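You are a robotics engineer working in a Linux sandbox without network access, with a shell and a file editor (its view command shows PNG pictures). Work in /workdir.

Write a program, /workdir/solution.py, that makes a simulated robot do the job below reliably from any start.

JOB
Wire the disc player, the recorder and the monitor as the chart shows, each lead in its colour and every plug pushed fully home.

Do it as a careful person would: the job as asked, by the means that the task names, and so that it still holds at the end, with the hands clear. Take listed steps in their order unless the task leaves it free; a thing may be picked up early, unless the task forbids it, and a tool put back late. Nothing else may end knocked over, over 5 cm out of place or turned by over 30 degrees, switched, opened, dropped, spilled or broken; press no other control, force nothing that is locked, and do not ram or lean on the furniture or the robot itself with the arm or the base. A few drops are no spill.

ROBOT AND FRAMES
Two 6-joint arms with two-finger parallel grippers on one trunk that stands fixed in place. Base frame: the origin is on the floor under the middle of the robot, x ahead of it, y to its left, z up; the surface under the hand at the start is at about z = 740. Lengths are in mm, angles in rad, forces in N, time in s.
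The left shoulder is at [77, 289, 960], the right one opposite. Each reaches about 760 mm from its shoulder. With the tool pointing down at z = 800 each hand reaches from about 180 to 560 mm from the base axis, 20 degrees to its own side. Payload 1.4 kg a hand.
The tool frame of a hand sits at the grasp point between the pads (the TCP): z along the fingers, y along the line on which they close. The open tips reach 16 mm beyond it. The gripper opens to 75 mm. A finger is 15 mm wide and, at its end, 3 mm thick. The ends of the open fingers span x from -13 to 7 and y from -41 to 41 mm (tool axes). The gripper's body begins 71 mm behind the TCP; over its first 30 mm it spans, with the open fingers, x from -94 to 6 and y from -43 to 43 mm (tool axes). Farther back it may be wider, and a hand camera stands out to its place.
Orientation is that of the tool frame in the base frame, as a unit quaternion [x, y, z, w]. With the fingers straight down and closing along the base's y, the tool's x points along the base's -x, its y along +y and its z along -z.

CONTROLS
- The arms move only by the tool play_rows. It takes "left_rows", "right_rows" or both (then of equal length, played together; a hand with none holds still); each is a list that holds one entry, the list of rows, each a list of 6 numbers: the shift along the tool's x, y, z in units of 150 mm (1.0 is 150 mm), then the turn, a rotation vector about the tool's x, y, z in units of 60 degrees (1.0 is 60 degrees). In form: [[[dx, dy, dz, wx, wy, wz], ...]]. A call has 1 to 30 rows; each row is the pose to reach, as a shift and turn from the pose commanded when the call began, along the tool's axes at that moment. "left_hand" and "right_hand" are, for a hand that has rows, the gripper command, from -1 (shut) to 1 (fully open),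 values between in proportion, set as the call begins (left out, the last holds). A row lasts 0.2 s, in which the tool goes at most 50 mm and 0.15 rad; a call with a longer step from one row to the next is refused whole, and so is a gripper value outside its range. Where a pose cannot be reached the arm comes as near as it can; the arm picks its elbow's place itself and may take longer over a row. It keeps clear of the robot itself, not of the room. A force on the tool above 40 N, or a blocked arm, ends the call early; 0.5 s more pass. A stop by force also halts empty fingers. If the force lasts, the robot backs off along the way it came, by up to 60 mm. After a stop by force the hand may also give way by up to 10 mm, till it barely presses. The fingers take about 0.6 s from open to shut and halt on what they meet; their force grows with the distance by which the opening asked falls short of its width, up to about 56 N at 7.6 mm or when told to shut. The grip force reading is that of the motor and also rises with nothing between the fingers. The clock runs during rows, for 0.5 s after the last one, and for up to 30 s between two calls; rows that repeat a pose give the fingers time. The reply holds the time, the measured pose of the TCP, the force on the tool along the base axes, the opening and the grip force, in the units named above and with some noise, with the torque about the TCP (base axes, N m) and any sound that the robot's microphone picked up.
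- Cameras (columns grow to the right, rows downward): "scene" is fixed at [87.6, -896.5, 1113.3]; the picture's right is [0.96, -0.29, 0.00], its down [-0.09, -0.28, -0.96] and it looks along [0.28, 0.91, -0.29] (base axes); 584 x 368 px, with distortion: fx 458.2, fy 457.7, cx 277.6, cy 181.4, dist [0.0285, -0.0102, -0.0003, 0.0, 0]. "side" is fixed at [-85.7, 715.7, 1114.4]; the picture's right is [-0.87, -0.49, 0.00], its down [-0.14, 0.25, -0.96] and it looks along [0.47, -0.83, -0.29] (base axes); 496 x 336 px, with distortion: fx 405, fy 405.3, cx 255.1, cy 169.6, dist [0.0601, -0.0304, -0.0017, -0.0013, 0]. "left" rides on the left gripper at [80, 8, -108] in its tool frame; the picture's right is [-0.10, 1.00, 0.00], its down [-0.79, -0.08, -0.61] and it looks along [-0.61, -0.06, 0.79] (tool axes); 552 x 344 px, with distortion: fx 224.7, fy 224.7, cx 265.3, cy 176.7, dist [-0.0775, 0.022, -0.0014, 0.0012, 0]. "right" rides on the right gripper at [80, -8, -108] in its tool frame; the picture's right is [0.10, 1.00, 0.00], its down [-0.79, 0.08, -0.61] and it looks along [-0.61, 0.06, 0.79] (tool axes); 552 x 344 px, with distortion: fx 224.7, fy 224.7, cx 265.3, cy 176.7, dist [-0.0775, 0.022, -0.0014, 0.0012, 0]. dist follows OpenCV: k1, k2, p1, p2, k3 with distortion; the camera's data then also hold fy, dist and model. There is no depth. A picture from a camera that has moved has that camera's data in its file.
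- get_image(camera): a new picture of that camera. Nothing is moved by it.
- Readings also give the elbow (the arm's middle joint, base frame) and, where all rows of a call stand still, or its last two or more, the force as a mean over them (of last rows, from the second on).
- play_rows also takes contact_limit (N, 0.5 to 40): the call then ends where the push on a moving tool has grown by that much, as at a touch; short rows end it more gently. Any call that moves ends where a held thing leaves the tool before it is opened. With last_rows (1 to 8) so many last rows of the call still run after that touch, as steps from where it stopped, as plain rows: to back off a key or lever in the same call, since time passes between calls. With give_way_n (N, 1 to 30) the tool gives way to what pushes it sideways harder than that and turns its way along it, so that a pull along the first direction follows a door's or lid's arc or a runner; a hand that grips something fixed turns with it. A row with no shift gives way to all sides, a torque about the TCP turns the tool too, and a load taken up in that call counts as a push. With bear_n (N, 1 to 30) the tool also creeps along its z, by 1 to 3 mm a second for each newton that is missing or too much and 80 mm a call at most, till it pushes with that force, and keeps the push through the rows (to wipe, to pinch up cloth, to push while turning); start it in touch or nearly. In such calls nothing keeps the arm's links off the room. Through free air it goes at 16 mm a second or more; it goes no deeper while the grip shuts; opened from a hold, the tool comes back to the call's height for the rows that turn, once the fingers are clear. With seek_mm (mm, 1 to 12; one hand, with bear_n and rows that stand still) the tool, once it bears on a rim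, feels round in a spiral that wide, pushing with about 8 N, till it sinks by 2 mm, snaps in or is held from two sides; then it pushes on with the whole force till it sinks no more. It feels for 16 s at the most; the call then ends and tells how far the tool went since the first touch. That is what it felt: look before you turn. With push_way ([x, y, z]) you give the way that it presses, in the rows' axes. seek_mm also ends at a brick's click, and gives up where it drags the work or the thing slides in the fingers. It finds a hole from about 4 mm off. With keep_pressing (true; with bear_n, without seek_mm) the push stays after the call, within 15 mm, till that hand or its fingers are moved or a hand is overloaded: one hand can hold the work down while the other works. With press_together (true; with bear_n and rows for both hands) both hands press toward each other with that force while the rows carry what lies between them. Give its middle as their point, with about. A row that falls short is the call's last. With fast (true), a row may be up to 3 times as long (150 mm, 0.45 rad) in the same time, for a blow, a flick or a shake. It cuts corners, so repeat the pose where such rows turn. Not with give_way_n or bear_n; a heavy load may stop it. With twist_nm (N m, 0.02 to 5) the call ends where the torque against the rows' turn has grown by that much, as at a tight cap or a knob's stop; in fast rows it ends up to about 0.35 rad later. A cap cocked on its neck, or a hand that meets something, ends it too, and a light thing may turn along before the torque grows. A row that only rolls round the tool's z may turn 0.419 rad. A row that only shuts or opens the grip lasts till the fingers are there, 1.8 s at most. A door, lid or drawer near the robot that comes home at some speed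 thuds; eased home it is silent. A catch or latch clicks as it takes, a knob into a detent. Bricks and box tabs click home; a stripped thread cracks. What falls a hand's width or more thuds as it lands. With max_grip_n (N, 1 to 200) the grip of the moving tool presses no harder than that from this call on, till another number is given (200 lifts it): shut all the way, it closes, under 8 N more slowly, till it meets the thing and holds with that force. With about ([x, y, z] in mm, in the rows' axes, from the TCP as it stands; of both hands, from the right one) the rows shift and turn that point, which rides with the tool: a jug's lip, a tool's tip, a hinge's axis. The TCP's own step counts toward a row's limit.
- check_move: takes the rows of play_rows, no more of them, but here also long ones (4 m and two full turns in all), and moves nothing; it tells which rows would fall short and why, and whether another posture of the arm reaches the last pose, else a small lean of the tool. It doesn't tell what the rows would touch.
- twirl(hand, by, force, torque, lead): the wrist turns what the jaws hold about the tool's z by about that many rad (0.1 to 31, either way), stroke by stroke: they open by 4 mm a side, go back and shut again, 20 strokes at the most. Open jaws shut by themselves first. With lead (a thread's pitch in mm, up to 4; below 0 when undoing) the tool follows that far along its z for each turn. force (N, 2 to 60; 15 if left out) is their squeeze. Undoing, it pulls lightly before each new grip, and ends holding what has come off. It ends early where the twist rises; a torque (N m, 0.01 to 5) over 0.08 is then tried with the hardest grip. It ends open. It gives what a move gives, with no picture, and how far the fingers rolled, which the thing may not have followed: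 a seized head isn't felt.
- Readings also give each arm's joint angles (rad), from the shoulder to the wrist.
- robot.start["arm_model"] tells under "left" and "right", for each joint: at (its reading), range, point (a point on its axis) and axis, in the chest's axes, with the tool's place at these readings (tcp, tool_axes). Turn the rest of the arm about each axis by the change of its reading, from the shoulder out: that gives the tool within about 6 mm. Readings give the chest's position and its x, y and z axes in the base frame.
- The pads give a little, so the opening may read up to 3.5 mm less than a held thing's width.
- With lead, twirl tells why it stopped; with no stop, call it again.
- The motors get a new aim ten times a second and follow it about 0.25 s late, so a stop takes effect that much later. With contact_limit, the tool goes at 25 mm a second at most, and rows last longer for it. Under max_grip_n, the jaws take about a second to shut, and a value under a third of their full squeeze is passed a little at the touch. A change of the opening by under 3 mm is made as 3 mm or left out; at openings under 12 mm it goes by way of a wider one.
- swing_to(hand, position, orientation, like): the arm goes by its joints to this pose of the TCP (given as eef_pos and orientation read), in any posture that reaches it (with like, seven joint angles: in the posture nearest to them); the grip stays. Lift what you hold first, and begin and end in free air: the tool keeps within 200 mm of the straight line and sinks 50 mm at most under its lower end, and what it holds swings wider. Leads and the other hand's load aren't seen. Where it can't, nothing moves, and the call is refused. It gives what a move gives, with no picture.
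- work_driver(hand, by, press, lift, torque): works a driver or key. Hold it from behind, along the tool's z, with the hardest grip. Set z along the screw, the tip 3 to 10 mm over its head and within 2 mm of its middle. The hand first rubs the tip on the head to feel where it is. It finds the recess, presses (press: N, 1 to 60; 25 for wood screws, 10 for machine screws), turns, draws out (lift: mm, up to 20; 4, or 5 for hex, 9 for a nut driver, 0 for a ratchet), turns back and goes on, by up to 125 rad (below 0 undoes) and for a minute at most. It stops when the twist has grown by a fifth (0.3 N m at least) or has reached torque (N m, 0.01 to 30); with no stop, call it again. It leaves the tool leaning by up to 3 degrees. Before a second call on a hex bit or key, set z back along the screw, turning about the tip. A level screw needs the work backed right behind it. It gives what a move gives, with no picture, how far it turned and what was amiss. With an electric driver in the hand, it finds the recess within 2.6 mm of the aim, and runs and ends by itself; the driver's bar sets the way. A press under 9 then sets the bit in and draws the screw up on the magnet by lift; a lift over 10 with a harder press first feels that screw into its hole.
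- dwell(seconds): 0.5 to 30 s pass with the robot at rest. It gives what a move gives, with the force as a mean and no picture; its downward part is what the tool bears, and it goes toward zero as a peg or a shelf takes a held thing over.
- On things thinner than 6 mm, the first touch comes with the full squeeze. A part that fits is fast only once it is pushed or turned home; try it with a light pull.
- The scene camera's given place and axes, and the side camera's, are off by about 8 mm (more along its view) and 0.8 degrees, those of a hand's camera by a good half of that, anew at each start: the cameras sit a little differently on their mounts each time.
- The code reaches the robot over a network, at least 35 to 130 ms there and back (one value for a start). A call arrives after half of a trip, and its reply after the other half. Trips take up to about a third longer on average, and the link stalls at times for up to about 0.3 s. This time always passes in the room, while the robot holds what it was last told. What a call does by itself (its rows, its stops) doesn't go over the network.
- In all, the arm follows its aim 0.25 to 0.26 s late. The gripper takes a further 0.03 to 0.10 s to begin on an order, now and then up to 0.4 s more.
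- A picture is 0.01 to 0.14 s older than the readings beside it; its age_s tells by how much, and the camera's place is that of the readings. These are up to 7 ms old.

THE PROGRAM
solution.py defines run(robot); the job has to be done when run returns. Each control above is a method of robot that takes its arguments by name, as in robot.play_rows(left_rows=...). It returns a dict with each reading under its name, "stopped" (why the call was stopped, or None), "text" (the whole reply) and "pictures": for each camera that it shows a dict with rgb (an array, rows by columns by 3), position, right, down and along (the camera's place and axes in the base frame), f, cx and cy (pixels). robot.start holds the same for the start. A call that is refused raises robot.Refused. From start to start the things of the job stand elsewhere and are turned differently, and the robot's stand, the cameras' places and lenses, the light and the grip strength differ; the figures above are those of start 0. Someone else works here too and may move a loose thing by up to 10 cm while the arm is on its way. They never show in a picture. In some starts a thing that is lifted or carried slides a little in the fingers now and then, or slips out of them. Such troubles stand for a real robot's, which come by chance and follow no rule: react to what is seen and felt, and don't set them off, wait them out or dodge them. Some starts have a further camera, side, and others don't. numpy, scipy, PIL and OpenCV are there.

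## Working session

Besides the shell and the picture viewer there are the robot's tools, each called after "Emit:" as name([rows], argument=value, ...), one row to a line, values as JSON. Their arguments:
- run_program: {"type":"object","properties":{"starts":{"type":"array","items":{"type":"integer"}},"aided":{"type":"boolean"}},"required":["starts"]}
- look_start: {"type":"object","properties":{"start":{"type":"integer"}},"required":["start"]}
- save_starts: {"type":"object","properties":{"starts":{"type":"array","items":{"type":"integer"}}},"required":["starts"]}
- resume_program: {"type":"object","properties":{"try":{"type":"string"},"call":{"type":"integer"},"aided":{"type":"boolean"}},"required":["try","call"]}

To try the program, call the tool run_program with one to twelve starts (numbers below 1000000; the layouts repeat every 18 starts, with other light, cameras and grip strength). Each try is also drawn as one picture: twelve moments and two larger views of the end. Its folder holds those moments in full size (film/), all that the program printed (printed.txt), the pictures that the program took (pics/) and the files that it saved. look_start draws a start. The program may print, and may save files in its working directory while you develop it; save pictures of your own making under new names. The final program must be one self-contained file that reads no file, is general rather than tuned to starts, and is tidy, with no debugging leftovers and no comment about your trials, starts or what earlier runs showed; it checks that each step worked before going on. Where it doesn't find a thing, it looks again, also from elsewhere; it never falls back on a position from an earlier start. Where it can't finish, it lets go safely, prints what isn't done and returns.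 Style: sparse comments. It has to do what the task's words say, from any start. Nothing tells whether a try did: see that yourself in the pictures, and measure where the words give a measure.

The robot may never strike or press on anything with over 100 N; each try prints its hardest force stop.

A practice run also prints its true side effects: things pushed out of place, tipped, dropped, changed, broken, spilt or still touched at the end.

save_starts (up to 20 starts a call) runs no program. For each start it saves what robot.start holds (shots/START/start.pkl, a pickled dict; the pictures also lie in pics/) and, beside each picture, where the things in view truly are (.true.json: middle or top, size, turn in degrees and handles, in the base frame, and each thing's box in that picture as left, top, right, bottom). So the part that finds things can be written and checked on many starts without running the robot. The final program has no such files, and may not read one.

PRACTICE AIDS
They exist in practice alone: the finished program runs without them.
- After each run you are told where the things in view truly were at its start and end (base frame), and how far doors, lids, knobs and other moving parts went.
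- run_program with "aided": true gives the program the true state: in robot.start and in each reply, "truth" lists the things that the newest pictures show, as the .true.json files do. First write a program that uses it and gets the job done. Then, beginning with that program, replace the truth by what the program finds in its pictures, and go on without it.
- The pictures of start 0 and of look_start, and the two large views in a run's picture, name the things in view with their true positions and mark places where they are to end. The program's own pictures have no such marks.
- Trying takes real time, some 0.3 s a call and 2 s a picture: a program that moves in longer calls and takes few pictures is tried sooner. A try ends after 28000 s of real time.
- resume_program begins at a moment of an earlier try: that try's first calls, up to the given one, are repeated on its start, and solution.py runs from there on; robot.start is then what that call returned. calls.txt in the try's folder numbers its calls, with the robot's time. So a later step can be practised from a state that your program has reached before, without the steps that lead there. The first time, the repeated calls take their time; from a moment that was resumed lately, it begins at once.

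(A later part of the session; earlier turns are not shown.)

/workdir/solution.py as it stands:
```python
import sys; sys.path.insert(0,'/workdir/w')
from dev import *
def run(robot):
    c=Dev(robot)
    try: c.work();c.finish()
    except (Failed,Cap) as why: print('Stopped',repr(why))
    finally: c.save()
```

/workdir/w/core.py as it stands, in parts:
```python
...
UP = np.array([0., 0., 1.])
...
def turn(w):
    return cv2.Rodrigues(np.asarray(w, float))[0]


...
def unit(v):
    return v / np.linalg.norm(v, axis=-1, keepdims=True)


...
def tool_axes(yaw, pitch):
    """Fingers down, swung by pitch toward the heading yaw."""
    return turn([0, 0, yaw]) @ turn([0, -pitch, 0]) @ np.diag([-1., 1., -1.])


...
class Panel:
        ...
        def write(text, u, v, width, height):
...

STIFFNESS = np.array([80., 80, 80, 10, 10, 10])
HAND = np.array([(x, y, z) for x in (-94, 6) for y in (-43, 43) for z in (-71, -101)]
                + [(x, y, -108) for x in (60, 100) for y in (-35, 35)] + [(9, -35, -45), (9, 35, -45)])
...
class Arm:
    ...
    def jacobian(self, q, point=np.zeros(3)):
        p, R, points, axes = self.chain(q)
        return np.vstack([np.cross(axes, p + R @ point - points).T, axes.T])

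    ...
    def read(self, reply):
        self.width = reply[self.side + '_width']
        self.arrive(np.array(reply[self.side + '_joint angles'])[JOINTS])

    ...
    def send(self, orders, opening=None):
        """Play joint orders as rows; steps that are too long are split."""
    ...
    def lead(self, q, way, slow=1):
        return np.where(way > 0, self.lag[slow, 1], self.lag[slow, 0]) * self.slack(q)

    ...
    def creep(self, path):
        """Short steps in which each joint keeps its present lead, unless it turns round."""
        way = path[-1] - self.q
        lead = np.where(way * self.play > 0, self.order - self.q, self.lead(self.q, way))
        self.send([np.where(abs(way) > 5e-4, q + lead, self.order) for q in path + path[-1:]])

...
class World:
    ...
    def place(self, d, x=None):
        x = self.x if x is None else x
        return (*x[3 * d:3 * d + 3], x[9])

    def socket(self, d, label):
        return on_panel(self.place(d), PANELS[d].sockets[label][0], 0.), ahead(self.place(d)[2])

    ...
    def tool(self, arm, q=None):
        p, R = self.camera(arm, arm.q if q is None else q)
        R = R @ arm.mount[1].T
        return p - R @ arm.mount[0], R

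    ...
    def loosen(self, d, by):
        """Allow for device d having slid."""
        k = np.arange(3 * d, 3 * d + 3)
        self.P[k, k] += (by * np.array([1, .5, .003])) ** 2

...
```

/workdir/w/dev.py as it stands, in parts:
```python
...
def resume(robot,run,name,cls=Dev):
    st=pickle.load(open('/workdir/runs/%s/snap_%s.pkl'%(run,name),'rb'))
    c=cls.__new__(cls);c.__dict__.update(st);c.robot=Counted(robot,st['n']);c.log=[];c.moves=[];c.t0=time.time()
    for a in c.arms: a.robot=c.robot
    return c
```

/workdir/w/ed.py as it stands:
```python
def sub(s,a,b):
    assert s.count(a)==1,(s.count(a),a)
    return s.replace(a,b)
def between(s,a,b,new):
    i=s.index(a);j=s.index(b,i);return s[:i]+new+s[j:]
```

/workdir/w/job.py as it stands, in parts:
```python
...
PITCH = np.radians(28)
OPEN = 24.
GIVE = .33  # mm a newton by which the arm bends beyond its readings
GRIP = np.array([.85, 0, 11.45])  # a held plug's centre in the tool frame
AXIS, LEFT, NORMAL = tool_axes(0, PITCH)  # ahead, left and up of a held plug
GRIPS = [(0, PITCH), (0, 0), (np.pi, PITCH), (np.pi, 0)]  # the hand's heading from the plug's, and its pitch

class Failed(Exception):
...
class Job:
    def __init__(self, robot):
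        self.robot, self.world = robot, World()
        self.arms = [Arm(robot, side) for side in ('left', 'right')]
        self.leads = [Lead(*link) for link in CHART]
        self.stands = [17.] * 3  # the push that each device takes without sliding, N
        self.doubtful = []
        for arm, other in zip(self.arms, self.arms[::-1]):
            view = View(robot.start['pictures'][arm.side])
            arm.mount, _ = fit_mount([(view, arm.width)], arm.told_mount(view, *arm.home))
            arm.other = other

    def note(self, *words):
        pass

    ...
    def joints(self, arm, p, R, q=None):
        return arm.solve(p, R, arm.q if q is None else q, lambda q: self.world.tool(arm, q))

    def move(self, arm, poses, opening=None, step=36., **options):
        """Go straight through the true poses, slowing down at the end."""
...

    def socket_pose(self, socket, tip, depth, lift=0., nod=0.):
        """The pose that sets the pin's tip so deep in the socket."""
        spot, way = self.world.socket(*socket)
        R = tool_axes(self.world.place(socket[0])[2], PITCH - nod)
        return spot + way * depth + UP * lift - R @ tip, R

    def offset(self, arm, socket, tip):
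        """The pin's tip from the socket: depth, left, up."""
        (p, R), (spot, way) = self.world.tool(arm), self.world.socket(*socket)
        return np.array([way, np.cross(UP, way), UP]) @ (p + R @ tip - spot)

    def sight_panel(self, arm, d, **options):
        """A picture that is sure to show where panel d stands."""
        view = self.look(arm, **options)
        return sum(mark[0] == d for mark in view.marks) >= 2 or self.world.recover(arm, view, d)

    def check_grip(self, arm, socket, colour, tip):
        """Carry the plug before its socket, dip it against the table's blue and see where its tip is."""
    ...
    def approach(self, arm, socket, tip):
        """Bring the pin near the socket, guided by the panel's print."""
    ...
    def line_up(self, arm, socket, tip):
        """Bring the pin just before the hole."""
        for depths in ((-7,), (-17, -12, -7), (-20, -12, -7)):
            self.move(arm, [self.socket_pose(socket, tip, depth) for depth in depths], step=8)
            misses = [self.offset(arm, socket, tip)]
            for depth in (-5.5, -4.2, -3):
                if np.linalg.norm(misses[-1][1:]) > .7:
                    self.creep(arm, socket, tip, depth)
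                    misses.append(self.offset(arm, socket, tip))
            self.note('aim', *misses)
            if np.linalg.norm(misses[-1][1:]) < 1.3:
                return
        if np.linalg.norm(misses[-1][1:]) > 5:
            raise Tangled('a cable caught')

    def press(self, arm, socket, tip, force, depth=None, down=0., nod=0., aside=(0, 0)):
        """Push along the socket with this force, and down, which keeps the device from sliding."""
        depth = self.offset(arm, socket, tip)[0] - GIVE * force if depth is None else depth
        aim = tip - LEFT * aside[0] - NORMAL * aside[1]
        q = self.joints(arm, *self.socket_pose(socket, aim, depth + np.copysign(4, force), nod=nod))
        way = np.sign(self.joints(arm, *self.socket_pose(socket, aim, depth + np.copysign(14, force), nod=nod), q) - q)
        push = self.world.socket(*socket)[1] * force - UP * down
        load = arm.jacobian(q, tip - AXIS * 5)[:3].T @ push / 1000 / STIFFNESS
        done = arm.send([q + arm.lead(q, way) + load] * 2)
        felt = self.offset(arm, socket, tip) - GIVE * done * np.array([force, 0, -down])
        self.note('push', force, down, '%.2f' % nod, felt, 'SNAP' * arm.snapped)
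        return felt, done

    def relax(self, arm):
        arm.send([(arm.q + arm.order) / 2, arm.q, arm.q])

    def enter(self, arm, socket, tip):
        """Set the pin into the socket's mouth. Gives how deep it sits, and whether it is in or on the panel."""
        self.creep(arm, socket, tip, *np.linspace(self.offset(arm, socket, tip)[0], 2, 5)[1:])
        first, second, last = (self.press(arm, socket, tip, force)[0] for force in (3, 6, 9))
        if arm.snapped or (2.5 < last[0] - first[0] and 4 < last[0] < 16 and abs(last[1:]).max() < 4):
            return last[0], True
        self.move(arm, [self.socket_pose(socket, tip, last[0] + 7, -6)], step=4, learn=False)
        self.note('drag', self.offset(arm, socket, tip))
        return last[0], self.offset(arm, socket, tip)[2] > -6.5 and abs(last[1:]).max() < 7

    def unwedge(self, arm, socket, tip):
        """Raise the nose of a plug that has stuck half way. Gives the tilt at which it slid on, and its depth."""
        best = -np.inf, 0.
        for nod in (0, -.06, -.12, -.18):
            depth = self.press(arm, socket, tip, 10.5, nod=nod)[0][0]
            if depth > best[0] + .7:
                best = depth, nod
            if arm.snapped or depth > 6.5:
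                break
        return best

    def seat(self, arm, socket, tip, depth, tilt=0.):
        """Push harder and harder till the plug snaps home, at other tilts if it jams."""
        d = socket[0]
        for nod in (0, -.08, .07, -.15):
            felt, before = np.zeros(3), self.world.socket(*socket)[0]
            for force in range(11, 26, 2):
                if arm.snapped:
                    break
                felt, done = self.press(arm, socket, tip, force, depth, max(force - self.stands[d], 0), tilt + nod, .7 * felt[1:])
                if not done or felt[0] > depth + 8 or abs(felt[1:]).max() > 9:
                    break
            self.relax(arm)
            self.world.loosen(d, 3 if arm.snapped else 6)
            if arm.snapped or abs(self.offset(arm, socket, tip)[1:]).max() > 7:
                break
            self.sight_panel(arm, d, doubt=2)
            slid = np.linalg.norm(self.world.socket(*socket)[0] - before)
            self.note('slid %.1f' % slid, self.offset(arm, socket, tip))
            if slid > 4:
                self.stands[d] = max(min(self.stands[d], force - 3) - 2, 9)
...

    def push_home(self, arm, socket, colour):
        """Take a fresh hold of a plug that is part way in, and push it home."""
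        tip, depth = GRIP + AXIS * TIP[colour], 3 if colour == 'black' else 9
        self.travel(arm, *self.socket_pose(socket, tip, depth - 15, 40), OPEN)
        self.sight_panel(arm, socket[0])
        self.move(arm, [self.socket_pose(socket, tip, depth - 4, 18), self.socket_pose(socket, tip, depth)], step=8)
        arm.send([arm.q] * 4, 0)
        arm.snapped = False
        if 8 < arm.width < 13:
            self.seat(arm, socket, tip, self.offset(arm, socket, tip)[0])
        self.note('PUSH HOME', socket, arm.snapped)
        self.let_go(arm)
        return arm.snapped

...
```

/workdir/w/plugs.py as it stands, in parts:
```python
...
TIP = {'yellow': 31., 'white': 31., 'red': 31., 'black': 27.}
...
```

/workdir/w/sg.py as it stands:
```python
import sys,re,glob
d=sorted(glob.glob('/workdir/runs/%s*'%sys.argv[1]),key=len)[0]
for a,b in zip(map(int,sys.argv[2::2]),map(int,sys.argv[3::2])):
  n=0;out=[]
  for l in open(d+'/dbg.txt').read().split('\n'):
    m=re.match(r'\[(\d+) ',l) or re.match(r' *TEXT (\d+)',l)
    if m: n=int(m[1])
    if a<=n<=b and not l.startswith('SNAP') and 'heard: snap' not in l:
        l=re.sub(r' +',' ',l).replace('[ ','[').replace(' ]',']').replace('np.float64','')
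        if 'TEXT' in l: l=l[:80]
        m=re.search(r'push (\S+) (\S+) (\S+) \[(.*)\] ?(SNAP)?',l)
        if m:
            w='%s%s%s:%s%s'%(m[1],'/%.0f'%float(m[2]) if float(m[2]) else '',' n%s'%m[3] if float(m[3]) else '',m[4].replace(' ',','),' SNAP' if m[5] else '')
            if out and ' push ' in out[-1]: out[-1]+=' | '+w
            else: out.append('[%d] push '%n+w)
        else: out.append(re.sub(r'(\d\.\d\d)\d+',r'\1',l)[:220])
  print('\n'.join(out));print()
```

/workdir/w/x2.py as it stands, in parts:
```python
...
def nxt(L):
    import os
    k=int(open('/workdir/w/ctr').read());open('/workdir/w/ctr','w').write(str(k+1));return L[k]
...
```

```bash
cd /workdir && cat > w/x3.py <<'E'
import sys; sys.path.insert(0,'/workdir/w')
from dev import *
from x2 import nxt
SOFT=1/STIFFNESS+np.array([.0022,.0008,.0005,.005,.005,.005])
def order(s,arm,socket,tip,F,depth,D,nod,yaw=0,roll=0):
    p,R=s.socket_pose(socket,tip,depth,0,nod);R2=turn(UP*yaw)@R@turn(AXIS*roll)
    q=s.joints(arm,p+R@tip-R2@tip,R2)
    return q+arm.jacobian(q,tip-AXIS*5)[:3].T@(s.world.socket(*socket)[1]*F-UP*D)/1000*SOFT
def pattern(name):
    if name=='still': return [(0,0,0)]*2
    if name=='nod': return [(n,0,0) for n in (-.025,-.05,-.075,-.1,-.075,-.05,-.025,0,.025,.05,.025,0)]
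    if name=='loop': return [(-.025,.025,0),(-.05,.025,0),(-.075,.025,0),(-.1,0,0),(-.075,-.025,0),(-.05,-.025,0),(-.025,-.025,0),(0,-.025,0),(.025,-.025,0),(.05,0,0),(.025,.025,0),(0,.025,0)]
    if name=='zig': return [(n,.04*(-1)**k,0) for k,n in enumerate((-.02,-.04,-.06,-.08,-.1,-.08,-.06,-.04,-.02,0,.02,.04,.02,0))]
    if name=='roll': return [(n,0,.1*(-1)**(k//2)) for k,n in enumerate((-.025,-.05,-.075,-.1,-.075,-.05,-.025,0,.025,.05,.025,0))]
def go(robot,run,snap,name,stands):
    c=resume(robot,run,snap,Dev);side,socket,tip=c.args;arm=c.arms[side=='right'];depth=c.offset(arm,socket,tip)[0]-GIVE*9;out=[];arm.snapped=False
    for F in range(8,27,2):
        D=max(F-stands,0)
        ok=arm.send([order(c,arm,socket,tip,F,depth+3,D,*w) for w in pattern(name)])
        J=arm.jacobian(arm.q,tip-AXIS*5)[:3];way=c.world.socket(*socket)[1]
        f=c.offset(arm,socket,tip)-np.array([way,np.cross(UP,way),UP])@J@((SOFT-1/STIFFNESS)*(J.T@(way*F-UP*D)/1000));out.append('%d/%d:%s'%(F,D,f))
        if arm.snapped or not ok or f[0]>depth+12: break
    print(run,snap,name,stands,'SNAP' if arm.snapped else 'no',' '.join(out))
CASES=[('031_start2','s63'),('031_start6','s71'),('031_start8','s61')]
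VAR=[('still',99),('nod',99),('zig',99),('nod',10)]
def run(robot): go(robot,*nxt([c+v for c in CASES for v in VAR]))
E
echo 0 > w/ctr; echo "import sys; sys.path.insert(0,'/workdir/w')
from x3 import *" > solution.py; python3 -c "import solution"
```

```text
(no output)
```

Emit:
resume_program(try="031_start2", call=63)

```text
start 2: the program ran to its end; ended at 132 s after 6 calls; force stops 0; side effects: av white lead1 a is still touched; picture: runs/040_start2/film.png
truly, at the start (base frame, mm): yellow lead middle [369.0, 351.0, 743.0]; yellow plug middle [453.0, 426.0, 746.0], turned -69.0 degrees; yellow plug middle [482.0, 352.0, 746.0], turned -69.0 degrees; white lead middle [389.0, 83.0, 743.0]; white plug middle [495.0, 107.0, 746.0], turned -99.0 degrees; white plug middle [483.0, 28.0, 746.0], turned -99.0 degrees; red lead middle [365.0, 194.0, 743.0]; red plug middle [471.0, 228.0, 746.0], turned -93.0 degrees; red plug middle [467.0, 148.0, 746.0], turned -93.0 degrees; black lead middle [316.0, 94.0, 744.0]; black plug middle [423.0, 90.0, 747.0], turned -112.0 degrees; black plug middle [391.0, 17.0, 746.0], turned -114.0 degrees; yellow lead middle [379.0, -245.0, 743.0]; yellow plug middle [467.0, -175.0, 746.0], turned -73.0 degrees; yellow plug middle [491.0, -251.0, 746.0], turned -73.0 degrees; white lead middle [243.0, -94.0, 742.0]
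truly, at the end (base frame, mm): yellow lead middle [369.0, 351.0, 743.0]; yellow plug middle [453.0, 426.0, 746.0], turned -69.0 degrees; yellow plug middle [482.0, 352.0, 746.0], turned -69.0 degrees; white lead middle [432.0, 208.0, 761.0]; white plug middle [556.0, 292.0, 790.0], turned -90.0 degrees; white plug middle [459.0, 65.0, 747.0], turned -139.0 degrees; red lead middle [365.0, 194.0, 743.0]; red plug middle [471.0, 228.0, 746.0], turned -93.0 degrees; red plug middle [467.0, 149.0, 747.0], turned -93.0 degrees; black lead middle [315.0, 103.0, 743.0]; black plug middle [426.0, 132.0, 747.0], turned -102.0 degrees; black plug middle [391.0, 17.0, 746.0], turned -114.0 degrees; yellow lead middle [379.0, -245.0, 743.0]; yellow plug middle [467.0, -175.0, 746.0], turned -73.0 degrees; yellow plug middle [491.0, -251.0, 746.0], turned -73.0 degrees; white lead middle [243.0, -94.0, 742.0]
031_start2 s63 still 99 no 8/0:[ 5.8  0.1 -0.7] 10/0:[ 5.5  0.2 -1. ] 12/0:[ 5.5  0.  -1.2] 14/0:[ 5.7 -0.1 -1.3] 16/0:[10.5 -3.2 -0.5] 18/0:[30.  -5.7  8.6]
```

Emit:
resume_program(try="031_start2", call=63)

```text
start 2: the program ran to its end; ended at 138 s after 4 calls; force stops 0; side effects: av white lead1 a is still touched; picture: runs/041_start2/film.png
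truly, at the start (base frame, mm): yellow lead middle [369.0, 351.0, 743.0]; yellow plug middle [453.0, 426.0, 746.0], turned -69.0 degrees; yellow plug middle [482.0, 352.0, 746.0], turned -69.0 degrees; white lead middle [389.0, 83.0, 743.0]; white plug middle [495.0, 107.0, 746.0], turned -99.0 degrees; white plug middle [483.0, 28.0, 746.0], turned -99.0 degrees; red lead middle [365.0, 194.0, 743.0]; red plug middle [471.0, 228.0, 746.0], turned -93.0 degrees; red plug middle [467.0, 148.0, 746.0], turned -93.0 degrees; black lead middle [316.0, 94.0, 744.0]; black plug middle [423.0, 90.0, 747.0], turned -112.0 degrees; black plug middle [391.0, 17.0, 746.0], turned -114.0 degrees; yellow lead middle [379.0, -245.0, 743.0]; yellow plug middle [467.0, -175.0, 746.0], turned -73.0 degrees; yellow plug middle [491.0, -251.0, 746.0], turned -73.0 degrees; white lead middle [243.0, -94.0, 742.0]
truly, at the end (base frame, mm): yellow lead middle [369.0, 351.0, 743.0]; yellow plug middle [453.0, 426.0, 746.0], turned -69.0 degrees; yellow plug middle [482.0, 352.0, 746.0], turned -69.0 degrees; white lead middle [421.0, 210.0, 758.0]; white plug middle [536.0, 300.0, 785.0], turned -90.0 degrees; white plug middle [459.0, 65.0, 747.0], turned -140.0 degrees; red lead middle [365.0, 194.0, 743.0]; red plug middle [471.0, 228.0, 746.0], turned -93.0 degrees; red plug middle [467.0, 148.0, 747.0], turned -93.0 degrees; black lead middle [315.0, 103.0, 743.0]; black plug middle [426.0, 132.0, 747.0], turned -101.0 degrees; black plug middle [391.0, 17.0, 746.0], turned -114.0 degrees; yellow lead middle [379.0, -245.0, 743.0]; yellow plug middle [467.0, -175.0, 746.0], turned -73.0 degrees; yellow plug middle [491.0, -251.0, 746.0], turned -73.0 degrees; white lead middle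 [243.0, -94.0, 742.0]
031_start2 s63 nod 99 SNAP 8/0:[ 6.9 -0.1 -0.7] 10/0:[ 7.1  0.  -0.8] 12/0:[8.3 0.2 0.1] 14/0:[11.2  0.2 -0.2]
```

Emit:
resume_program(try="031_start2", call=63)

```text
start 2: the program ran to its end; ended at 140 s after 4 calls; force stops 0; side effects: av white lead1 a is still touched; picture: runs/042_start2/film.png
truly, at the start (base frame, mm): yellow lead middle [369.0, 351.0, 743.0]; yellow plug middle [453.0, 426.0, 746.0], turned -69.0 degrees; yellow plug middle [482.0, 352.0, 746.0], turned -69.0 degrees; white lead middle [389.0, 83.0, 743.0]; white plug middle [495.0, 107.0, 746.0], turned -99.0 degrees; white plug middle [483.0, 28.0, 746.0], turned -99.0 degrees; red lead middle [365.0, 194.0, 743.0]; red plug middle [471.0, 228.0, 746.0], turned -93.0 degrees; red plug middle [467.0, 148.0, 746.0], turned -93.0 degrees; black lead middle [316.0, 94.0, 744.0]; black plug middle [423.0, 90.0, 747.0], turned -112.0 degrees; black plug middle [391.0, 17.0, 746.0], turned -114.0 degrees; yellow lead middle [379.0, -245.0, 743.0]; yellow plug middle [467.0, -175.0, 746.0], turned -73.0 degrees; yellow plug middle [491.0, -251.0, 746.0], turned -73.0 degrees; white lead middle [243.0, -94.0, 742.0]
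truly, at the end (base frame, mm): yellow lead middle [369.0, 351.0, 743.0]; yellow plug middle [453.0, 426.0, 746.0], turned -69.0 degrees; yellow plug middle [482.0, 352.0, 746.0], turned -69.0 degrees; white lead middle [421.0, 210.0, 758.0]; white plug middle [536.0, 300.0, 786.0], turned -91.0 degrees; white plug middle [459.0, 65.0, 747.0], turned -140.0 degrees; red lead middle [365.0, 194.0, 743.0]; red plug middle [471.0, 228.0, 746.0], turned -93.0 degrees; red plug middle [467.0, 149.0, 747.0], turned -93.0 degrees; black lead middle [315.0, 103.0, 743.0]; black plug middle [426.0, 132.0, 747.0], turned -101.0 degrees; black plug middle [391.0, 17.0, 746.0], turned -114.0 degrees; yellow lead middle [379.0, -245.0, 743.0]; yellow plug middle [467.0, -175.0, 746.0], turned -73.0 degrees; yellow plug middle [491.0, -251.0, 746.0], turned -73.0 degrees; white lead middle [243.0, -94.0, 742.0]
031_start2 s63 zig 99 SNAP 8/0:[ 7.7 -0.2  0.2] 10/0:[ 6.8 -0.1 -1.1] 12/0:[ 7.2 -0.8 -0.7] 14/0:[11.4 -1.5  0.4]
```

Emit:
resume_program(try="031_start2", call=63)

```text
start 2: the program ran to its end; ended at 138 s after 4 calls; force stops 0; side effects: av white lead1 a is still touched; picture: runs/043_start2/film.png
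truly, at the start (base frame, mm): yellow lead middle [369.0, 351.0, 743.0]; yellow plug middle [453.0, 426.0, 746.0], turned -69.0 degrees; yellow plug middle [482.0, 352.0, 746.0], turned -69.0 degrees; white lead middle [389.0, 83.0, 743.0]; white plug middle [495.0, 107.0, 746.0], turned -99.0 degrees; white plug middle [483.0, 28.0, 746.0], turned -99.0 degrees; red lead middle [365.0, 194.0, 743.0]; red plug middle [471.0, 228.0, 746.0], turned -93.0 degrees; red plug middle [467.0, 148.0, 746.0], turned -93.0 degrees; black lead middle [316.0, 94.0, 744.0]; black plug middle [423.0, 90.0, 747.0], turned -112.0 degrees; black plug middle [391.0, 17.0, 746.0], turned -114.0 degrees; yellow lead middle [379.0, -245.0, 743.0]; yellow plug middle [467.0, -175.0, 746.0], turned -73.0 degrees; yellow plug middle [491.0, -251.0, 746.0], turned -73.0 degrees; white lead middle [243.0, -94.0, 742.0]
truly, at the end (base frame, mm): yellow lead middle [369.0, 351.0, 743.0]; yellow plug middle [453.0, 426.0, 746.0], turned -69.0 degrees; yellow plug middle [482.0, 352.0, 746.0], turned -69.0 degrees; white lead middle [421.0, 210.0, 758.0]; white plug middle [536.0, 300.0, 785.0], turned -90.0 degrees; white plug middle [459.0, 65.0, 747.0], turned -140.0 degrees; red lead middle [365.0, 194.0, 743.0]; red plug middle [471.0, 228.0, 746.0], turned -93.0 degrees; red plug middle [467.0, 148.0, 747.0], turned -93.0 degrees; black lead middle [315.0, 103.0, 743.0]; black plug middle [426.0, 132.0, 747.0], turned -101.0 degrees; black plug middle [391.0, 17.0, 746.0], turned -114.0 degrees; yellow lead middle [379.0, -245.0, 743.0]; yellow plug middle [467.0, -175.0, 746.0], turned -73.0 degrees; yellow plug middle [491.0, -251.0, 746.0], turned -73.0 degrees; white lead middle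 [243.0, -94.0, 742.0]
031_start2 s63 nod 10 SNAP 8/0:[ 6.9 -0.1 -0.7] 10/0:[ 7.5  0.  -0.7] 12/2:[ 8.   0.  -0.6] 14/4:[11.2  0.  -0.5]
```

```bash
cd /workdir && echo 0 > w/ctr && cat >> w/x3.py <<'E'
def run(robot): go(robot,*nxt([CASES[1]+('nod',10),CASES[1]+('zig',10),CASES[2]+('nod',10),CASES[2]+('zig',99)]))
E
```

```text
(no output)
```

Emit:
resume_program(try="031_start6", call=71)

```text
start 6: the program ran to its end; ended at 166 s after 6 calls; force stops 0; side effects: av white lead5 a is still touched; picture: runs/044_start6/film.png
truly, at the start (base frame, mm): yellow lead middle [303.0, 244.0, 744.0]; yellow plug middle [401.0, 298.0, 746.0], turned -81.0 degrees; yellow plug middle [413.0, 219.0, 746.0], turned -82.0 degrees; white lead middle [412.0, 114.0, 743.0]; white plug middle [520.0, 121.0, 746.0], turned -108.0 degrees; white plug middle [496.0, 45.0, 746.0], turned -109.0 degrees; red lead middle [298.0, 208.0, 743.0]; red plug middle [403.0, 255.0, 746.0], turned -82.0 degrees; red plug middle [402.0, 178.0, 746.0], turned -87.0 degrees; black lead middle [292.0, 19.0, 744.0]; black plug middle [388.0, 47.0, 746.0], turned -98.0 degrees; black plug middle [394.0, -14.0, 747.0], turned -87.0 degrees; yellow lead middle [298.0, -246.0, 743.0]; yellow plug middle [409.0, -264.0, 746.0], turned -121.0 degrees; yellow plug middle [368.0, -333.0, 746.0], turned -121.0 degrees; white lead middle [351.0, -65.0, 743.0]
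truly, at the end (base frame, mm): yellow lead middle [303.0, 244.0, 744.0]; yellow plug middle [401.0, 298.0, 746.0], turned -81.0 degrees; yellow plug middle [413.0, 219.0, 746.0], turned -82.0 degrees; white lead middle [412.0, 114.0, 743.0]; white plug middle [520.0, 121.0, 746.0], turned -108.0 degrees; white plug middle [496.0, 45.0, 746.0], turned -109.0 degrees; red lead middle [298.0, 208.0, 743.0]; red plug middle [403.0, 255.0, 746.0], turned -82.0 degrees; red plug middle [402.0, 178.0, 746.0], turned -87.0 degrees; black lead middle [291.0, 20.0, 743.0]; black plug middle [388.0, 47.0, 746.0], turned -98.0 degrees; black plug middle [391.0, -13.0, 746.0], turned -89.0 degrees; yellow lead middle [298.0, -246.0, 743.0]; yellow plug middle [409.0, -264.0, 746.0], turned -121.0 degrees; yellow plug middle [368.0, -333.0, 746.0], turned -121.0 degrees; white lead middle [429.0, -79.0, 757.0]
031_start6 s71 nod 10 SNAP 8/0:[ 8.3 -0.4 -0.2] 10/0:[ 7.9 -1.1 -0.7] 12/2:[ 8.5 -0.5 -1.1] 14/4:[ 9.6 -0.7 -0.3] 16/6:[10.5 -0.9  0.1] 18/8:[13.3 -0.6 -0.6]
```

Emit:
resume_program(try="031_start6", call=71)

```text
start 6: the program ran to its end; ended at 165 s after 5 calls; force stops 0; side effects: av white lead5 a is still touched; picture: runs/045_start6/film.png
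truly, at the start (base frame, mm): yellow lead middle [303.0, 244.0, 744.0]; yellow plug middle [401.0, 298.0, 746.0], turned -81.0 degrees; yellow plug middle [413.0, 219.0, 746.0], turned -82.0 degrees; white lead middle [412.0, 114.0, 743.0]; white plug middle [520.0, 121.0, 746.0], turned -108.0 degrees; white plug middle [496.0, 45.0, 746.0], turned -109.0 degrees; red lead middle [298.0, 208.0, 743.0]; red plug middle [403.0, 255.0, 746.0], turned -82.0 degrees; red plug middle [402.0, 178.0, 746.0], turned -87.0 degrees; black lead middle [292.0, 19.0, 744.0]; black plug middle [388.0, 47.0, 746.0], turned -98.0 degrees; black plug middle [394.0, -14.0, 747.0], turned -87.0 degrees; yellow lead middle [298.0, -246.0, 743.0]; yellow plug middle [409.0, -264.0, 746.0], turned -121.0 degrees; yellow plug middle [368.0, -333.0, 746.0], turned -121.0 degrees; white lead middle [351.0, -65.0, 743.0]
truly, at the end (base frame, mm): yellow lead middle [303.0, 244.0, 744.0]; yellow plug middle [401.0, 298.0, 746.0], turned -81.0 degrees; yellow plug middle [413.0, 219.0, 746.0], turned -82.0 degrees; white lead middle [412.0, 114.0, 743.0]; white plug middle [520.0, 121.0, 746.0], turned -108.0 degrees; white plug middle [496.0, 45.0, 746.0], turned -109.0 degrees; red lead middle [298.0, 208.0, 743.0]; red plug middle [403.0, 255.0, 746.0], turned -82.0 degrees; red plug middle [402.0, 178.0, 746.0], turned -87.0 degrees; black lead middle [291.0, 20.0, 743.0]; black plug middle [388.0, 47.0, 746.0], turned -98.0 degrees; black plug middle [391.0, -13.0, 746.0], turned -89.0 degrees; yellow lead middle [298.0, -246.0, 743.0]; yellow plug middle [409.0, -264.0, 746.0], turned -121.0 degrees; yellow plug middle [368.0, -333.0, 746.0], turned -121.0 degrees; white lead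 middle [428.0, -78.0, 757.0]
031_start6 s71 zig 10 SNAP 8/0:[ 7.8 -0.2 -0.2] 10/0:[ 8.7 -0.8  0.3] 12/2:[ 8.9 -1.1 -0.4] 14/4:[ 9.2 -0.7 -0.1] 16/6:[10.7 -0.9 -0.7]
```

Emit:
resume_program(try="031_start8", call=61)

```text
start 8: the program ran to its end; ended at 129 s after 4 calls; force stops 0; side effects: av white lead5 a is still touched; picture: runs/046_start8/film.png
truly, at the start (base frame, mm): yellow lead middle [389.0, 353.0, 743.0]; yellow plug middle [495.0, 392.0, 746.0], turned -91.0 degrees; yellow plug middle [494.0, 312.0, 746.0], turned -91.0 degrees; white lead middle [354.0, 77.0, 743.0]; white plug middle [446.0, 136.0, 746.0], turned -78.0 degrees; white plug middle [462.0, 58.0, 746.0], turned -78.0 degrees; red lead middle [381.0, 219.0, 743.0]; red plug middle [486.0, 256.0, 746.0], turned -91.0 degrees; red plug middle [485.0, 176.0, 746.0], turned -91.0 degrees; black lead middle [317.0, -68.0, 743.0]; black plug middle [404.0, -6.0, 746.0], turned -76.0 degrees; black plug middle [423.0, -84.0, 746.0], turned -76.0 degrees; yellow lead middle [327.0, -214.0, 744.0]; yellow plug middle [446.0, -195.0, 746.0], turned -98.0 degrees; yellow plug middle [413.0, -265.0, 746.0], turned -92.0 degrees; white lead middle [348.0, -196.0, 743.0]
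truly, at the end (base frame, mm): yellow lead middle [389.0, 353.0, 743.0]; yellow plug middle [495.0, 392.0, 746.0], turned -91.0 degrees; yellow plug middle [494.0, 312.0, 746.0], turned -91.0 degrees; white lead middle [354.0, 77.0, 743.0]; white plug middle [446.0, 136.0, 746.0], turned -78.0 degrees; white plug middle [462.0, 58.0, 746.0], turned -78.0 degrees; red lead middle [381.0, 219.0, 743.0]; red plug middle [486.0, 256.0, 746.0], turned -91.0 degrees; red plug middle [485.0, 176.0, 746.0], turned -91.0 degrees; black lead middle [317.0, -68.0, 743.0]; black plug middle [404.0, -6.0, 746.0], turned -76.0 degrees; black plug middle [423.0, -84.0, 746.0], turned -76.0 degrees; yellow lead middle [329.0, -202.0, 744.0]; yellow plug middle [445.0, -193.0, 747.0], turned -107.0 degrees; yellow plug middle [414.0, -265.0, 747.0], turned -98.0 degrees; white lead middle [407.0, -120.0, 757.0]
031_start8 s61 nod 10 SNAP 8/0:[ 8.8 -0.2 -1.3] 10/0:[ 8.8  0.4 -1.7] 12/2:[10.8  0.7 -0.8] 14/4:[13.1  1.1 -0.2]
```

Emit:
resume_program(try="031_start8", call=61)

```text
start 8: the program ran to its end; ended at 130 s after 4 calls; force stops 0; side effects: av white lead5 a is still touched; picture: runs/047_start8/film.png
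truly, at the start (base frame, mm): yellow lead middle [389.0, 353.0, 743.0]; yellow plug middle [495.0, 392.0, 746.0], turned -91.0 degrees; yellow plug middle [494.0, 312.0, 746.0], turned -91.0 degrees; white lead middle [354.0, 77.0, 743.0]; white plug middle [446.0, 136.0, 746.0], turned -78.0 degrees; white plug middle [462.0, 58.0, 746.0], turned -78.0 degrees; red lead middle [381.0, 219.0, 743.0]; red plug middle [486.0, 256.0, 746.0], turned -91.0 degrees; red plug middle [485.0, 176.0, 746.0], turned -91.0 degrees; black lead middle [317.0, -68.0, 743.0]; black plug middle [404.0, -6.0, 746.0], turned -76.0 degrees; black plug middle [423.0, -84.0, 746.0], turned -76.0 degrees; yellow lead middle [327.0, -214.0, 744.0]; yellow plug middle [446.0, -195.0, 746.0], turned -98.0 degrees; yellow plug middle [413.0, -265.0, 746.0], turned -92.0 degrees; white lead middle [348.0, -196.0, 743.0]
truly, at the end (base frame, mm): yellow lead middle [389.0, 353.0, 743.0]; yellow plug middle [495.0, 392.0, 746.0], turned -91.0 degrees; yellow plug middle [494.0, 312.0, 746.0], turned -91.0 degrees; white lead middle [354.0, 77.0, 743.0]; white plug middle [446.0, 136.0, 746.0], turned -78.0 degrees; white plug middle [462.0, 58.0, 746.0], turned -78.0 degrees; red lead middle [381.0, 219.0, 743.0]; red plug middle [486.0, 256.0, 746.0], turned -91.0 degrees; red plug middle [485.0, 176.0, 746.0], turned -91.0 degrees; black lead middle [317.0, -68.0, 743.0]; black plug middle [404.0, -6.0, 746.0], turned -76.0 degrees; black plug middle [423.0, -84.0, 747.0], turned -76.0 degrees; yellow lead middle [329.0, -202.0, 744.0]; yellow plug middle [445.0, -193.0, 747.0], turned -107.0 degrees; yellow plug middle [414.0, -265.0, 747.0], turned -98.0 degrees; white lead middle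 [407.0, -119.0, 757.0]
031_start8 s61 zig 99 SNAP 8/0:[ 8.8  0.6 -1. ] 10/0:[ 8.9  0.9 -1. ] 12/0:[ 9.3  1.3 -0.7] 14/0:[12.8  0.7 -0.2]
```

```bash
cd /workdir/w && python3 - <<'E'
from ed import *
c=open('core.py').read()
c=sub(c,"STIFFNESS = np.array([80., 80, 80, 10, 10, 10])\n","""STIFFNESS = np.array([80., 80, 80, 10, 10, 10])  # N m a radian
BENDING = np.array([.0022, .0008, .0005, .005, .005, .005])  # radians a N m that the readings don't show
""")
open('core.py','w').write(c)
s=open('job.py').read()
s=sub(s,"GIVE = .33  # mm a newton by which the arm bends beyond its readings\n","")
s=sub(s,"self.stands = [17.] * 3","self.stands = [10., 12., 15.]")
s=between(s,'    def press(self','    def relax(',
'''    def press(self, arm, socket, tip, force, depth=None, down=0., nods=None):
        """Push along the socket, and down, which keeps the device from sliding. With nods, the plug is rocked."""
        way = self.world.socket(*socket)[1]
        push = (way * force - UP * down) / 1000
        depth = self.felt(arm, socket, tip, push)[0] if depth is None else depth
        depth += np.copysign(4, force)
        orders = []
        for k, nod in enumerate(nods or (0, 0)):
            q = self.joints(arm, *self.socket_pose(socket, tip, depth, 0, nod, .03 * (-1) ** k * bool(nods)))
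            torque = arm.jacobian(q, tip - AXIS * 5)[:3].T @ push
            orders.append(q + torque * (1 / STIFFNESS + BENDING))
        if not nods:
            orders += arm.lead(q, self.joints(arm, *self.socket_pose(socket, tip, depth + np.copysign(10, force)), q) - q)
        done = arm.send(orders)
        felt = self.felt(arm, socket, tip, push * done)
        self.note('push', force, down, '%.2f' % min(nods or [0]), felt, 'SNAP' * arm.snapped)
        return felt, done

''')
s=between(s,'    def socket_pose(','    def sight_panel(',
'''    def socket_pose(self, socket, tip, depth, lift=0., nod=0., swing=0.):
        """The pose that sets the pin's tip so deep in the socket."""
        spot, way = self.world.socket(*socket)
        R = tool_axes(self.world.place(socket[0])[2] + swing, PITCH - nod)
        return spot + way * depth + UP * lift - R @ tip, R

    def felt(self, arm, socket, tip, push=np.zeros(3)):
        """The pin's tip from the socket, as the arm bends under this push: depth, left, up."""
        q = arm.q - BENDING * (push @ arm.jacobian(arm.q, tip)[:3])
        (p, R), (spot, way) = self.world.tool(arm, q), self.world.socket(*socket)
        return np.array([way, np.cross(UP, way), UP]) @ (p + R @ tip - spot)

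''')
s=s.replace('self.offset(','self.felt(')
s=between(s,'    def enter(self','    def push_home(',
'''    def enter(self, arm, socket, tip):
        """Set the pin into the socket's mouth. Gives how deep it sits, and whether it is in or on the panel."""
        self.creep(arm, socket, tip, *np.linspace(self.felt(arm, socket, tip)[0], 2, 5)[1:])
        first, last = (self.press(arm, socket, tip, force)[0] for force in (3, 7))
        if arm.snapped or (2.5 < last[0] - first[0] and 4 < last[0] < 16 and abs(last[1:]).max() < 4):
            return last[0], True
        self.move(arm, [self.socket_pose(socket, tip, last[0] + 7, -6)], step=4, learn=False)
        self.note('drag', self.felt(arm, socket, tip))
        return last[0], self.felt(arm, socket, tip)[2] > -4.5 and abs(last[1:]).max() < 7 and arm.width > 8

    def seat(self, arm, socket, tip, depth, due):
        """Rock the plug under a growing push till it snaps home. It should slide freely to the depth due."""
        d, start = socket[0], self.world.socket(*socket)[0]
        for force in (9, 11, 13, 15, 17, 19, 21, 23, 25):
            if arm.snapped:
                break
            wide = force in (15, 21) or (force == 11 and depth < due)
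            felt, done = self.press(arm, socket, tip, force, depth, max(force - self.stands[d], 0), WIDE if wide else NARROW)
            if arm.width < 8 or abs(felt[1:]).max() > 9:
                break
            if not arm.snapped and (not done or felt[0] > max(depth, due + 3) + 6):
                self.relax(arm)
                self.world.loosen(d, 8)
                self.sight_panel(arm, d, doubt=2)
                slid = np.linalg.norm(self.world.socket(*socket)[0] - start)
                self.note('slid %.1f' % slid, self.felt(arm, socket, tip))
                if slid > 4:
                    self.stands[d] = max(min(self.stands[d], force) - 3, 6)
                if slid > 25:
                    break
                felt = self.felt(arm, socket, tip)
            depth = felt[0]
        self.relax(arm)
        self.world.loosen(d, 3)
        return arm.snapped

    def draw_out(self, arm, socket, tip):
        """Pull lightly. Tells whether the plug came free."""
        depth = self.felt(arm, socket, tip)[0]
        for force in (-1, -3, -5, -7):
            if self.press(arm, socket, tip, force, depth, nods=NARROW[::2])[0][0] < min(depth, 0) - 6:
                break
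        self.relax(arm)
        return self.felt(arm, socket, tip)[0] < min(depth, 0) - 3

    def plug_in(self, arm, socket, colour, centre):
        """Tells whether the plug was heard to snap home; if not, it has stuck on the way."""
        for offsets in (((0, 0), (0, 2.2), (1.7, 0), (-1.7, 0)), ((0, 0), (0, -2.2), (0, 4.4))):
            tip = self.check_grip(arm, socket, colour, centre + AXIS * TIP[colour])
            for left, up in offsets:
                aim = tip - LEFT * left - NORMAL * up
                self.approach(arm, socket, aim)
                self.line_up(arm, socket, aim)
                arm.snapped = False
                depth, inside = self.enter(arm, socket, aim)
                self.note('ENTER', colour, socket, (left, up), '%.1f' % depth, inside)
                if inside and (self.seat(arm, socket, aim, depth, FREE[colour]) or not self.draw_out(arm, socket, aim)):
                    self.note('RESULT', socket, 'heard' if arm.snapped else 'SILENT')
                    return arm.snapped
                self.move(arm, [self.socket_pose(socket, tip, -30)], step=15)
                if arm.width < 8:
                    raise Failed('a %s plug slipped out' % colour)
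                if inside or abs(depth) > 9:
                    break
                sight = unit(tip - arm.mount[0])
                tip = tip - sight * depth / (sight @ AXIS)  # the camera cannot tell this error
        raise Failed('a %s plug would not go in' % colour)

''')
s=sub(s,"tip, depth = GRIP + AXIS * TIP[colour], 3 if colour == 'black' else 9","tip, depth = GRIP + AXIS * TIP[colour], FREE[colour] + 2")
s=sub(s,"self.seat(arm, socket, tip, self.felt(arm, socket, tip)[0])","self.seat(arm, socket, tip, self.felt(arm, socket, tip)[0], 0)")
s=sub(s,"GRIPS = [","""FREE = {'yellow': 6.5, 'white': 6.5, 'red': 6.5, 'black': 2.}  # how deep a straight plug goes in with a light push
NARROW = [.02 * k for k in (-1, -2, -3, -4, -5, -4, -3, -2, -1, 0, 1, 2, 1, 0)]  # tilts that rock a plug
WIDE = [.03 * k for k in (-1, -2, -3, -4, -5, -6, -7, -8, -7, -6, -5, -4, -3, -2, -1, 0, 1, 2, 3, 2, 1, 0)]
GRIPS = [""")
open('job.py','w').write(s)
E
python3 -c "import dev"; cd ..; python3 w/sg.py 039_start15 186 204 ; python3 w/sg.py 039_start13 528 704
```

```text
[186] push 11:9.7,0.8,1.4 | 13:13.9,0.8,2.4 SNAP
[188 #47] RESULT (0, 'RIGHT OUT') heard
[193 #49] refind [<red 506 248 15° w0.75>, <red 550 315 -179° w0.34>]
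[193 #49] next connect <red 506 248 15° w1.58> False left [0. 28.] ((1, 'RIGHT IN'),)
[195 #50] seen [<red 509 249 15° w0.69>]
[195 #50] shift [0. 0. 0.]
[198 #51] seen [<red 508 248 15° w0.54>]
[198 #51] fouling 0
[199 #51] move left [503.8 247.2 756.] err [1. 0.6 10.9]
[200 #51] held [6. -0.4 18.3] 9.8

[531 #99] aim [-6.4 -0.9 -0.4] [-5.7 -1.1 -0.2] [-5.4 -0.9 0.1] [-3.5 0.6 0.8]
[533] push 3:3.8,-0.1,-0.5 | 6:8.5,-1.5,-0.5 | 9:9.5,-2.9,-0.7
[535 #99] ENTER white (1, 'AUDIO OUT') (0, 2.2) 9.5 True
[536] push 11:14.,-3.,0.1 SNAP
[537 #99] RESULT (1, 'AUDIO OUT') heard
[542 #101] refind [<white 410 -185 -53° w0.25>, <white 558 229 -7° w0.19>, <white 487 181 -165° w0.12>]
[544 #102] refind [<white 400 -175 -46° w0.92>, <white 516 -29 -5° w0.53>, <white 552 212 -7° w0.44>, <white 500 167 -4° w0.40>, <white 454 264 7° w0.14>, <white 440 341 -172° w0.12>, <white 495 286 22° w0.10>, <white 45
[544 #102] next connect <white 400 -175 -46° w0.81> False right [0. 28.] ((2, 'AUDIO IN'),)
[546 #103] seen [<white 399 -174 -47° w0.64>]
[546 #103] shift [1.5 1.4 0.]
[549 #104] seen [<white 401 -177 -44° w0.32>, <white 389 -164 -54° w0.15>]
[549 #104] fouling 32
[549 #104] FAILED a cable lay beside a white plug
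[553 #105] refind [<white 402 -175 -56° w0.30>, <white 557 227 -5° w0.19>, <white 504 180 -0° w0.16>]
[555 #106] refind [<white 400 -175 -47° w0.95>, <white 551 211 -6° w0.47>, <white 512 167 -7° w0.46>, <white 512 -30 -5° w0.23>, <white 442 342 -172° w0.12>, <white 457 265 7° w0.10>, <white 488 282 22° w0.08>, <white 52
[555 #106] next lay_anew <white 400 -175 -47° w0.81> False right [0. 28.] (<white 384 -161 0° w0.00>, <white 384 -161 0° w0.00>)
[557 #107] seen [<white 404 -179 -45° w0.52>]
[557 #107] shift [0. 0. 0.]
[560 #108] seen [<white 406 -181 -45° w0.46>, <white 396 -171 -52° w0.21>]
[560 #108] fouling 80
[560 #108] FAILED a cable lay beside a white plug
[564 #109] refind [<white 408 -183 -51° w0.29>, <white 504 181 -1° w0.16>, <white 561 230 -164° w0.12>]
[566 #110] refind [<white 400 -175 -46° w0.99>, <white 495 168 0° w0.35>, <white 554 212 -169° w0.30>, <white 517 -29 -5° w0.28>, <white 470 272 -141° w0.20>, <white 510 296 -135° w0.08>, <white 495 350 -158° w0.07>, <wh
[566 #110] next lay_anew <white 400 -175 -46° w0.81> False right [0. 28.] (<white 384 -161 0° w0.00>, <white 384 -161 0° w0.00>)
[568 #111] seen [<white 399 -174 -47° w0.64>]
[568 #111] shift [1.5 1.4 0.]
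[571 #112] seen [<white 401 -176 -45° w0.30>, <white 389 -162 -52° w0.17>]
[571 #112] fouling 18
[573 #112] held [1.7 -1.4 11.] 11.3
[581 #113] refind [<white 510 180 -2° w0.19>, <white 559 226 -5° w0.19>, <white 477 175 -161° w0.15>, <white 420 -150 15° w0.14>, <white 479 280 -150° w0.12>]
[583 #114] refind [<white 416 -152 18° w0.79>, <white 498 165 -7° w0.44>, <white 550 210 -7° w0.42>, <white 500 349 7° w0.25>, <white 465 269 -142° w0.24>, <white 477 175 -161° w0.15>, <white 539 313 21° w0.12>, <white 4
[583 #114] next connect <white 416 -152 18° w0.81> False right [0. 28.] ((2, 'AUDIO IN'),)
[585 #115] seen [<white 415 -150 14° w0.58>]
[585 #115] shift [0. 0. 0.]
[588 #116] seen [<white 429 -137 20° w0.21>]
[588 #116] fouling 0
[590 #116] held [-0.6 1. 12.2] 11.3
[595 #117] tip None
[597 #118] tip 5.0
[597 #118] FAILED a white plug sat askew in the fingers
[603 #119] refind [<white 430 -145 25° w0.59>, <white 555 224 -6° w0.22>, <white 504 178 -1° w0.20>, <white 472 275 16° w0.12>, <white 522 -459 165° w0.07>]
[603 #119] next connect <white 430 -145 25° w0.81> False right [0. 28.] ((2, 'AUDIO IN'),)
[605 #120] seen [<white 424 -147 20° w0.62>]
[605 #120] shift [0. 0. 0.]
[608 #121] seen [<white 432 -137 31° w0.42>]
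[608 #121] FAILED a white plug had moved
[612 #122] refind [<white 437 -135 37° w0.62>, <white 556 222 -6° w0.22>, <white 506 176 -3° w0.21>, <white 488 282 -134° w0.17>, <white 516 -20 169° w0.13>, <white 465 271 15° w0.11>, <white 514 -459 -45° w0.08>]
[612 #122] next connect <white 437 -135 37° w0.81> False right [0. 28.] ((2, 'AUDIO IN'),)
[614 #123] seen [<white 436 -134 30° w0.54>]
[614 #123] shift [0. 0. 0.]
[617 #124] seen [<white 438 -130 34° w0.40>]
[617 #124] fouling 0
[619 #124] held [0.1 -0.8 12.1] 11.5
[624 #125] tip -7.0
[626 #126] tip -7.25
[626 #126] FAILED a white plug sat askew in the fingers
[632 #127] refind [<white 434 -133 46° w0.57>, <white 555 221 -6° w0.22>, <white 504 175 -3° w0.18>, <white 512 -20 168° w0.14>, <white 466 271 15° w0.11>, <white 513 -460 -45° w0.07>, <white 506 299 -135° w0.06>]
[632 #127] next lay_anew <white 434 -133 46° w0.81> <white 392 -142 -57° w0.00> right [180. 0.] (<white 387 -97 -109° w0.00>, <white 419 -125 -6° w0.00>)
[636 #127] held [2.3 1.4 10.] 1.8
[640 #127] order [('black', 1)] 0
[640 #127] ==== lead black ((1, 'ANT OUT'), (2, 'ANT IN')) t 1540
[643 #128] refind [<black 377 70 -82° w0.54>, <black 443 75 -88° w0.25>, <black 542 121 -166° w0.14>]
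[645 #129] refind [<black 378 68 -81° w1.15>, <black 443 72 -83° w0.81>, <black 542 121 -166° w0.14>, <black 558 229 165° w0.09>]
[645 #129] next connect <black 443 72 -83° w1.36> False left [0. 28.] ((1, 'ANT OUT'),)
[647 #130] seen [<black 440 75 -75° w0.40>]
[647 #130] shift [0. 0. 0.]
[650 #131] seen [<black 443 85 -126° w0.09>]
[650 #131] fouling 0
[652 #131] held [1.3 -2.5 11.7] 11.9
[658 #132] look check_grip left 0 jump [-0.3 0.1 -0.3]
[658 #132] tip -1.5
[663 #134] aim [-6.5 0.2 -0.5]
[665] push 3:-2.6,1.2,1.6 | 6:-0.4,2.,4.2 | 9:-1.1,1.8,4.8
[668 #134] move left [478.6 -84.1 792.9] err [-5.6 2.7 9.6]
[668 #134] drag [-0.2 2.1 3.3]
[669 #134] true [485.0, -60.0, 792.0] tilt -17 yaw -18.0
[669 #134] ENTER black (1, 'ANT OUT') (0, 0) -1.1 True
[670] push 11:-0.6,2.8,5.3 | 13:-0.9,2.6,5.5 | 15/1:-0.3,3.6,6.1 | 17/3:-1.,3.6,6.7 | 19/5:-1.5,3.5,7.5 | 21/7:-1.9,4.4,7.1 | 23/9:38.4,-7.2,8. | -2:39.4,-6.1,6.7 | -4:36.7,-5.,7.5 | -6 n-0.06:38.5,-8.9,5. | -7 n0.06:35.,-5.2,7.3 | -8:36.8,-7.1,4.7
[683 #134] RESULT (1, 'ANT OUT') SILENT
[685 #134] move left [491.7 -95.8 861.5] err [-18.7 22.2 -73.3]
[686 #134] move left [457.9 -81.3 836.8] err [-15.3 29.5 -72.7]
[687 #135] look sight_panel left 0 jump [0.7 0.1 -0.1]
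 TEXT 688 None ["left hand out of reach, approached as far as the arm can: row 1
[689 #135] move left [472.7 -83.3 796.8] err [-29.2 32.2 -32.6]
[690 #135] PUSH HOME (1, 'ANT OUT') False
[692 #135] move left [421.7 -44.1 815.2] err [-9.8 13.7 -40.4]
[694 #135] move left [388.3 -27.9 814.3] err [12.1 1.4 -20.7]
[696 #136] move left [317.6 62.8 920.] err [71.9 -45.3 -47.1]
[697 #137] RECOVER 2 True ((476.42), (-165.31), (-0.23), (786.20))
[697 #137] refind [<black 461 -47 -160° w0.27>, <black 503 36 90° w0.14>, <black 533 213 -106° w0.09>, <black 551 168 157° w0.04>]
[698 #137] move left [377.6 162.8 920.] err [39.4 -103.9 -40.7]
[699 #138] look scan left 2 jump [-0.4 0. 0.2]
[699 #138] RECOVER 1 True ((535.92), (225.17), (-0.17), (786.25))
[699 #138] RECOVER 2 True ((494.02), (-130.91), (-0.32), (786.28))
[699 #138] refind [<black 458 -37 -177° w0.78>, <black 503 36 90° w0.23>, <black 501 15 -66° w0.13>, <black 541 175 165° w0.11>, <black 533 213 -106° w0.09>, <black 519 89 -90° w0.05>, <black 522 131 83° w0.05>]
[699 #138] PUT OFF a black plug lies out of reach
[701 #139] empty [(1, 145), (1, 295), (2, 0)]
 TEXT 702 stopped in row 14 (left hand): the force on the tool passed its limit 
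[702 #139] move left [290. 400. 930.] err [119.5 -336.1 -53.1]
[704 #140] empty [(1, 145), (2, 82), (2, 140)]
```

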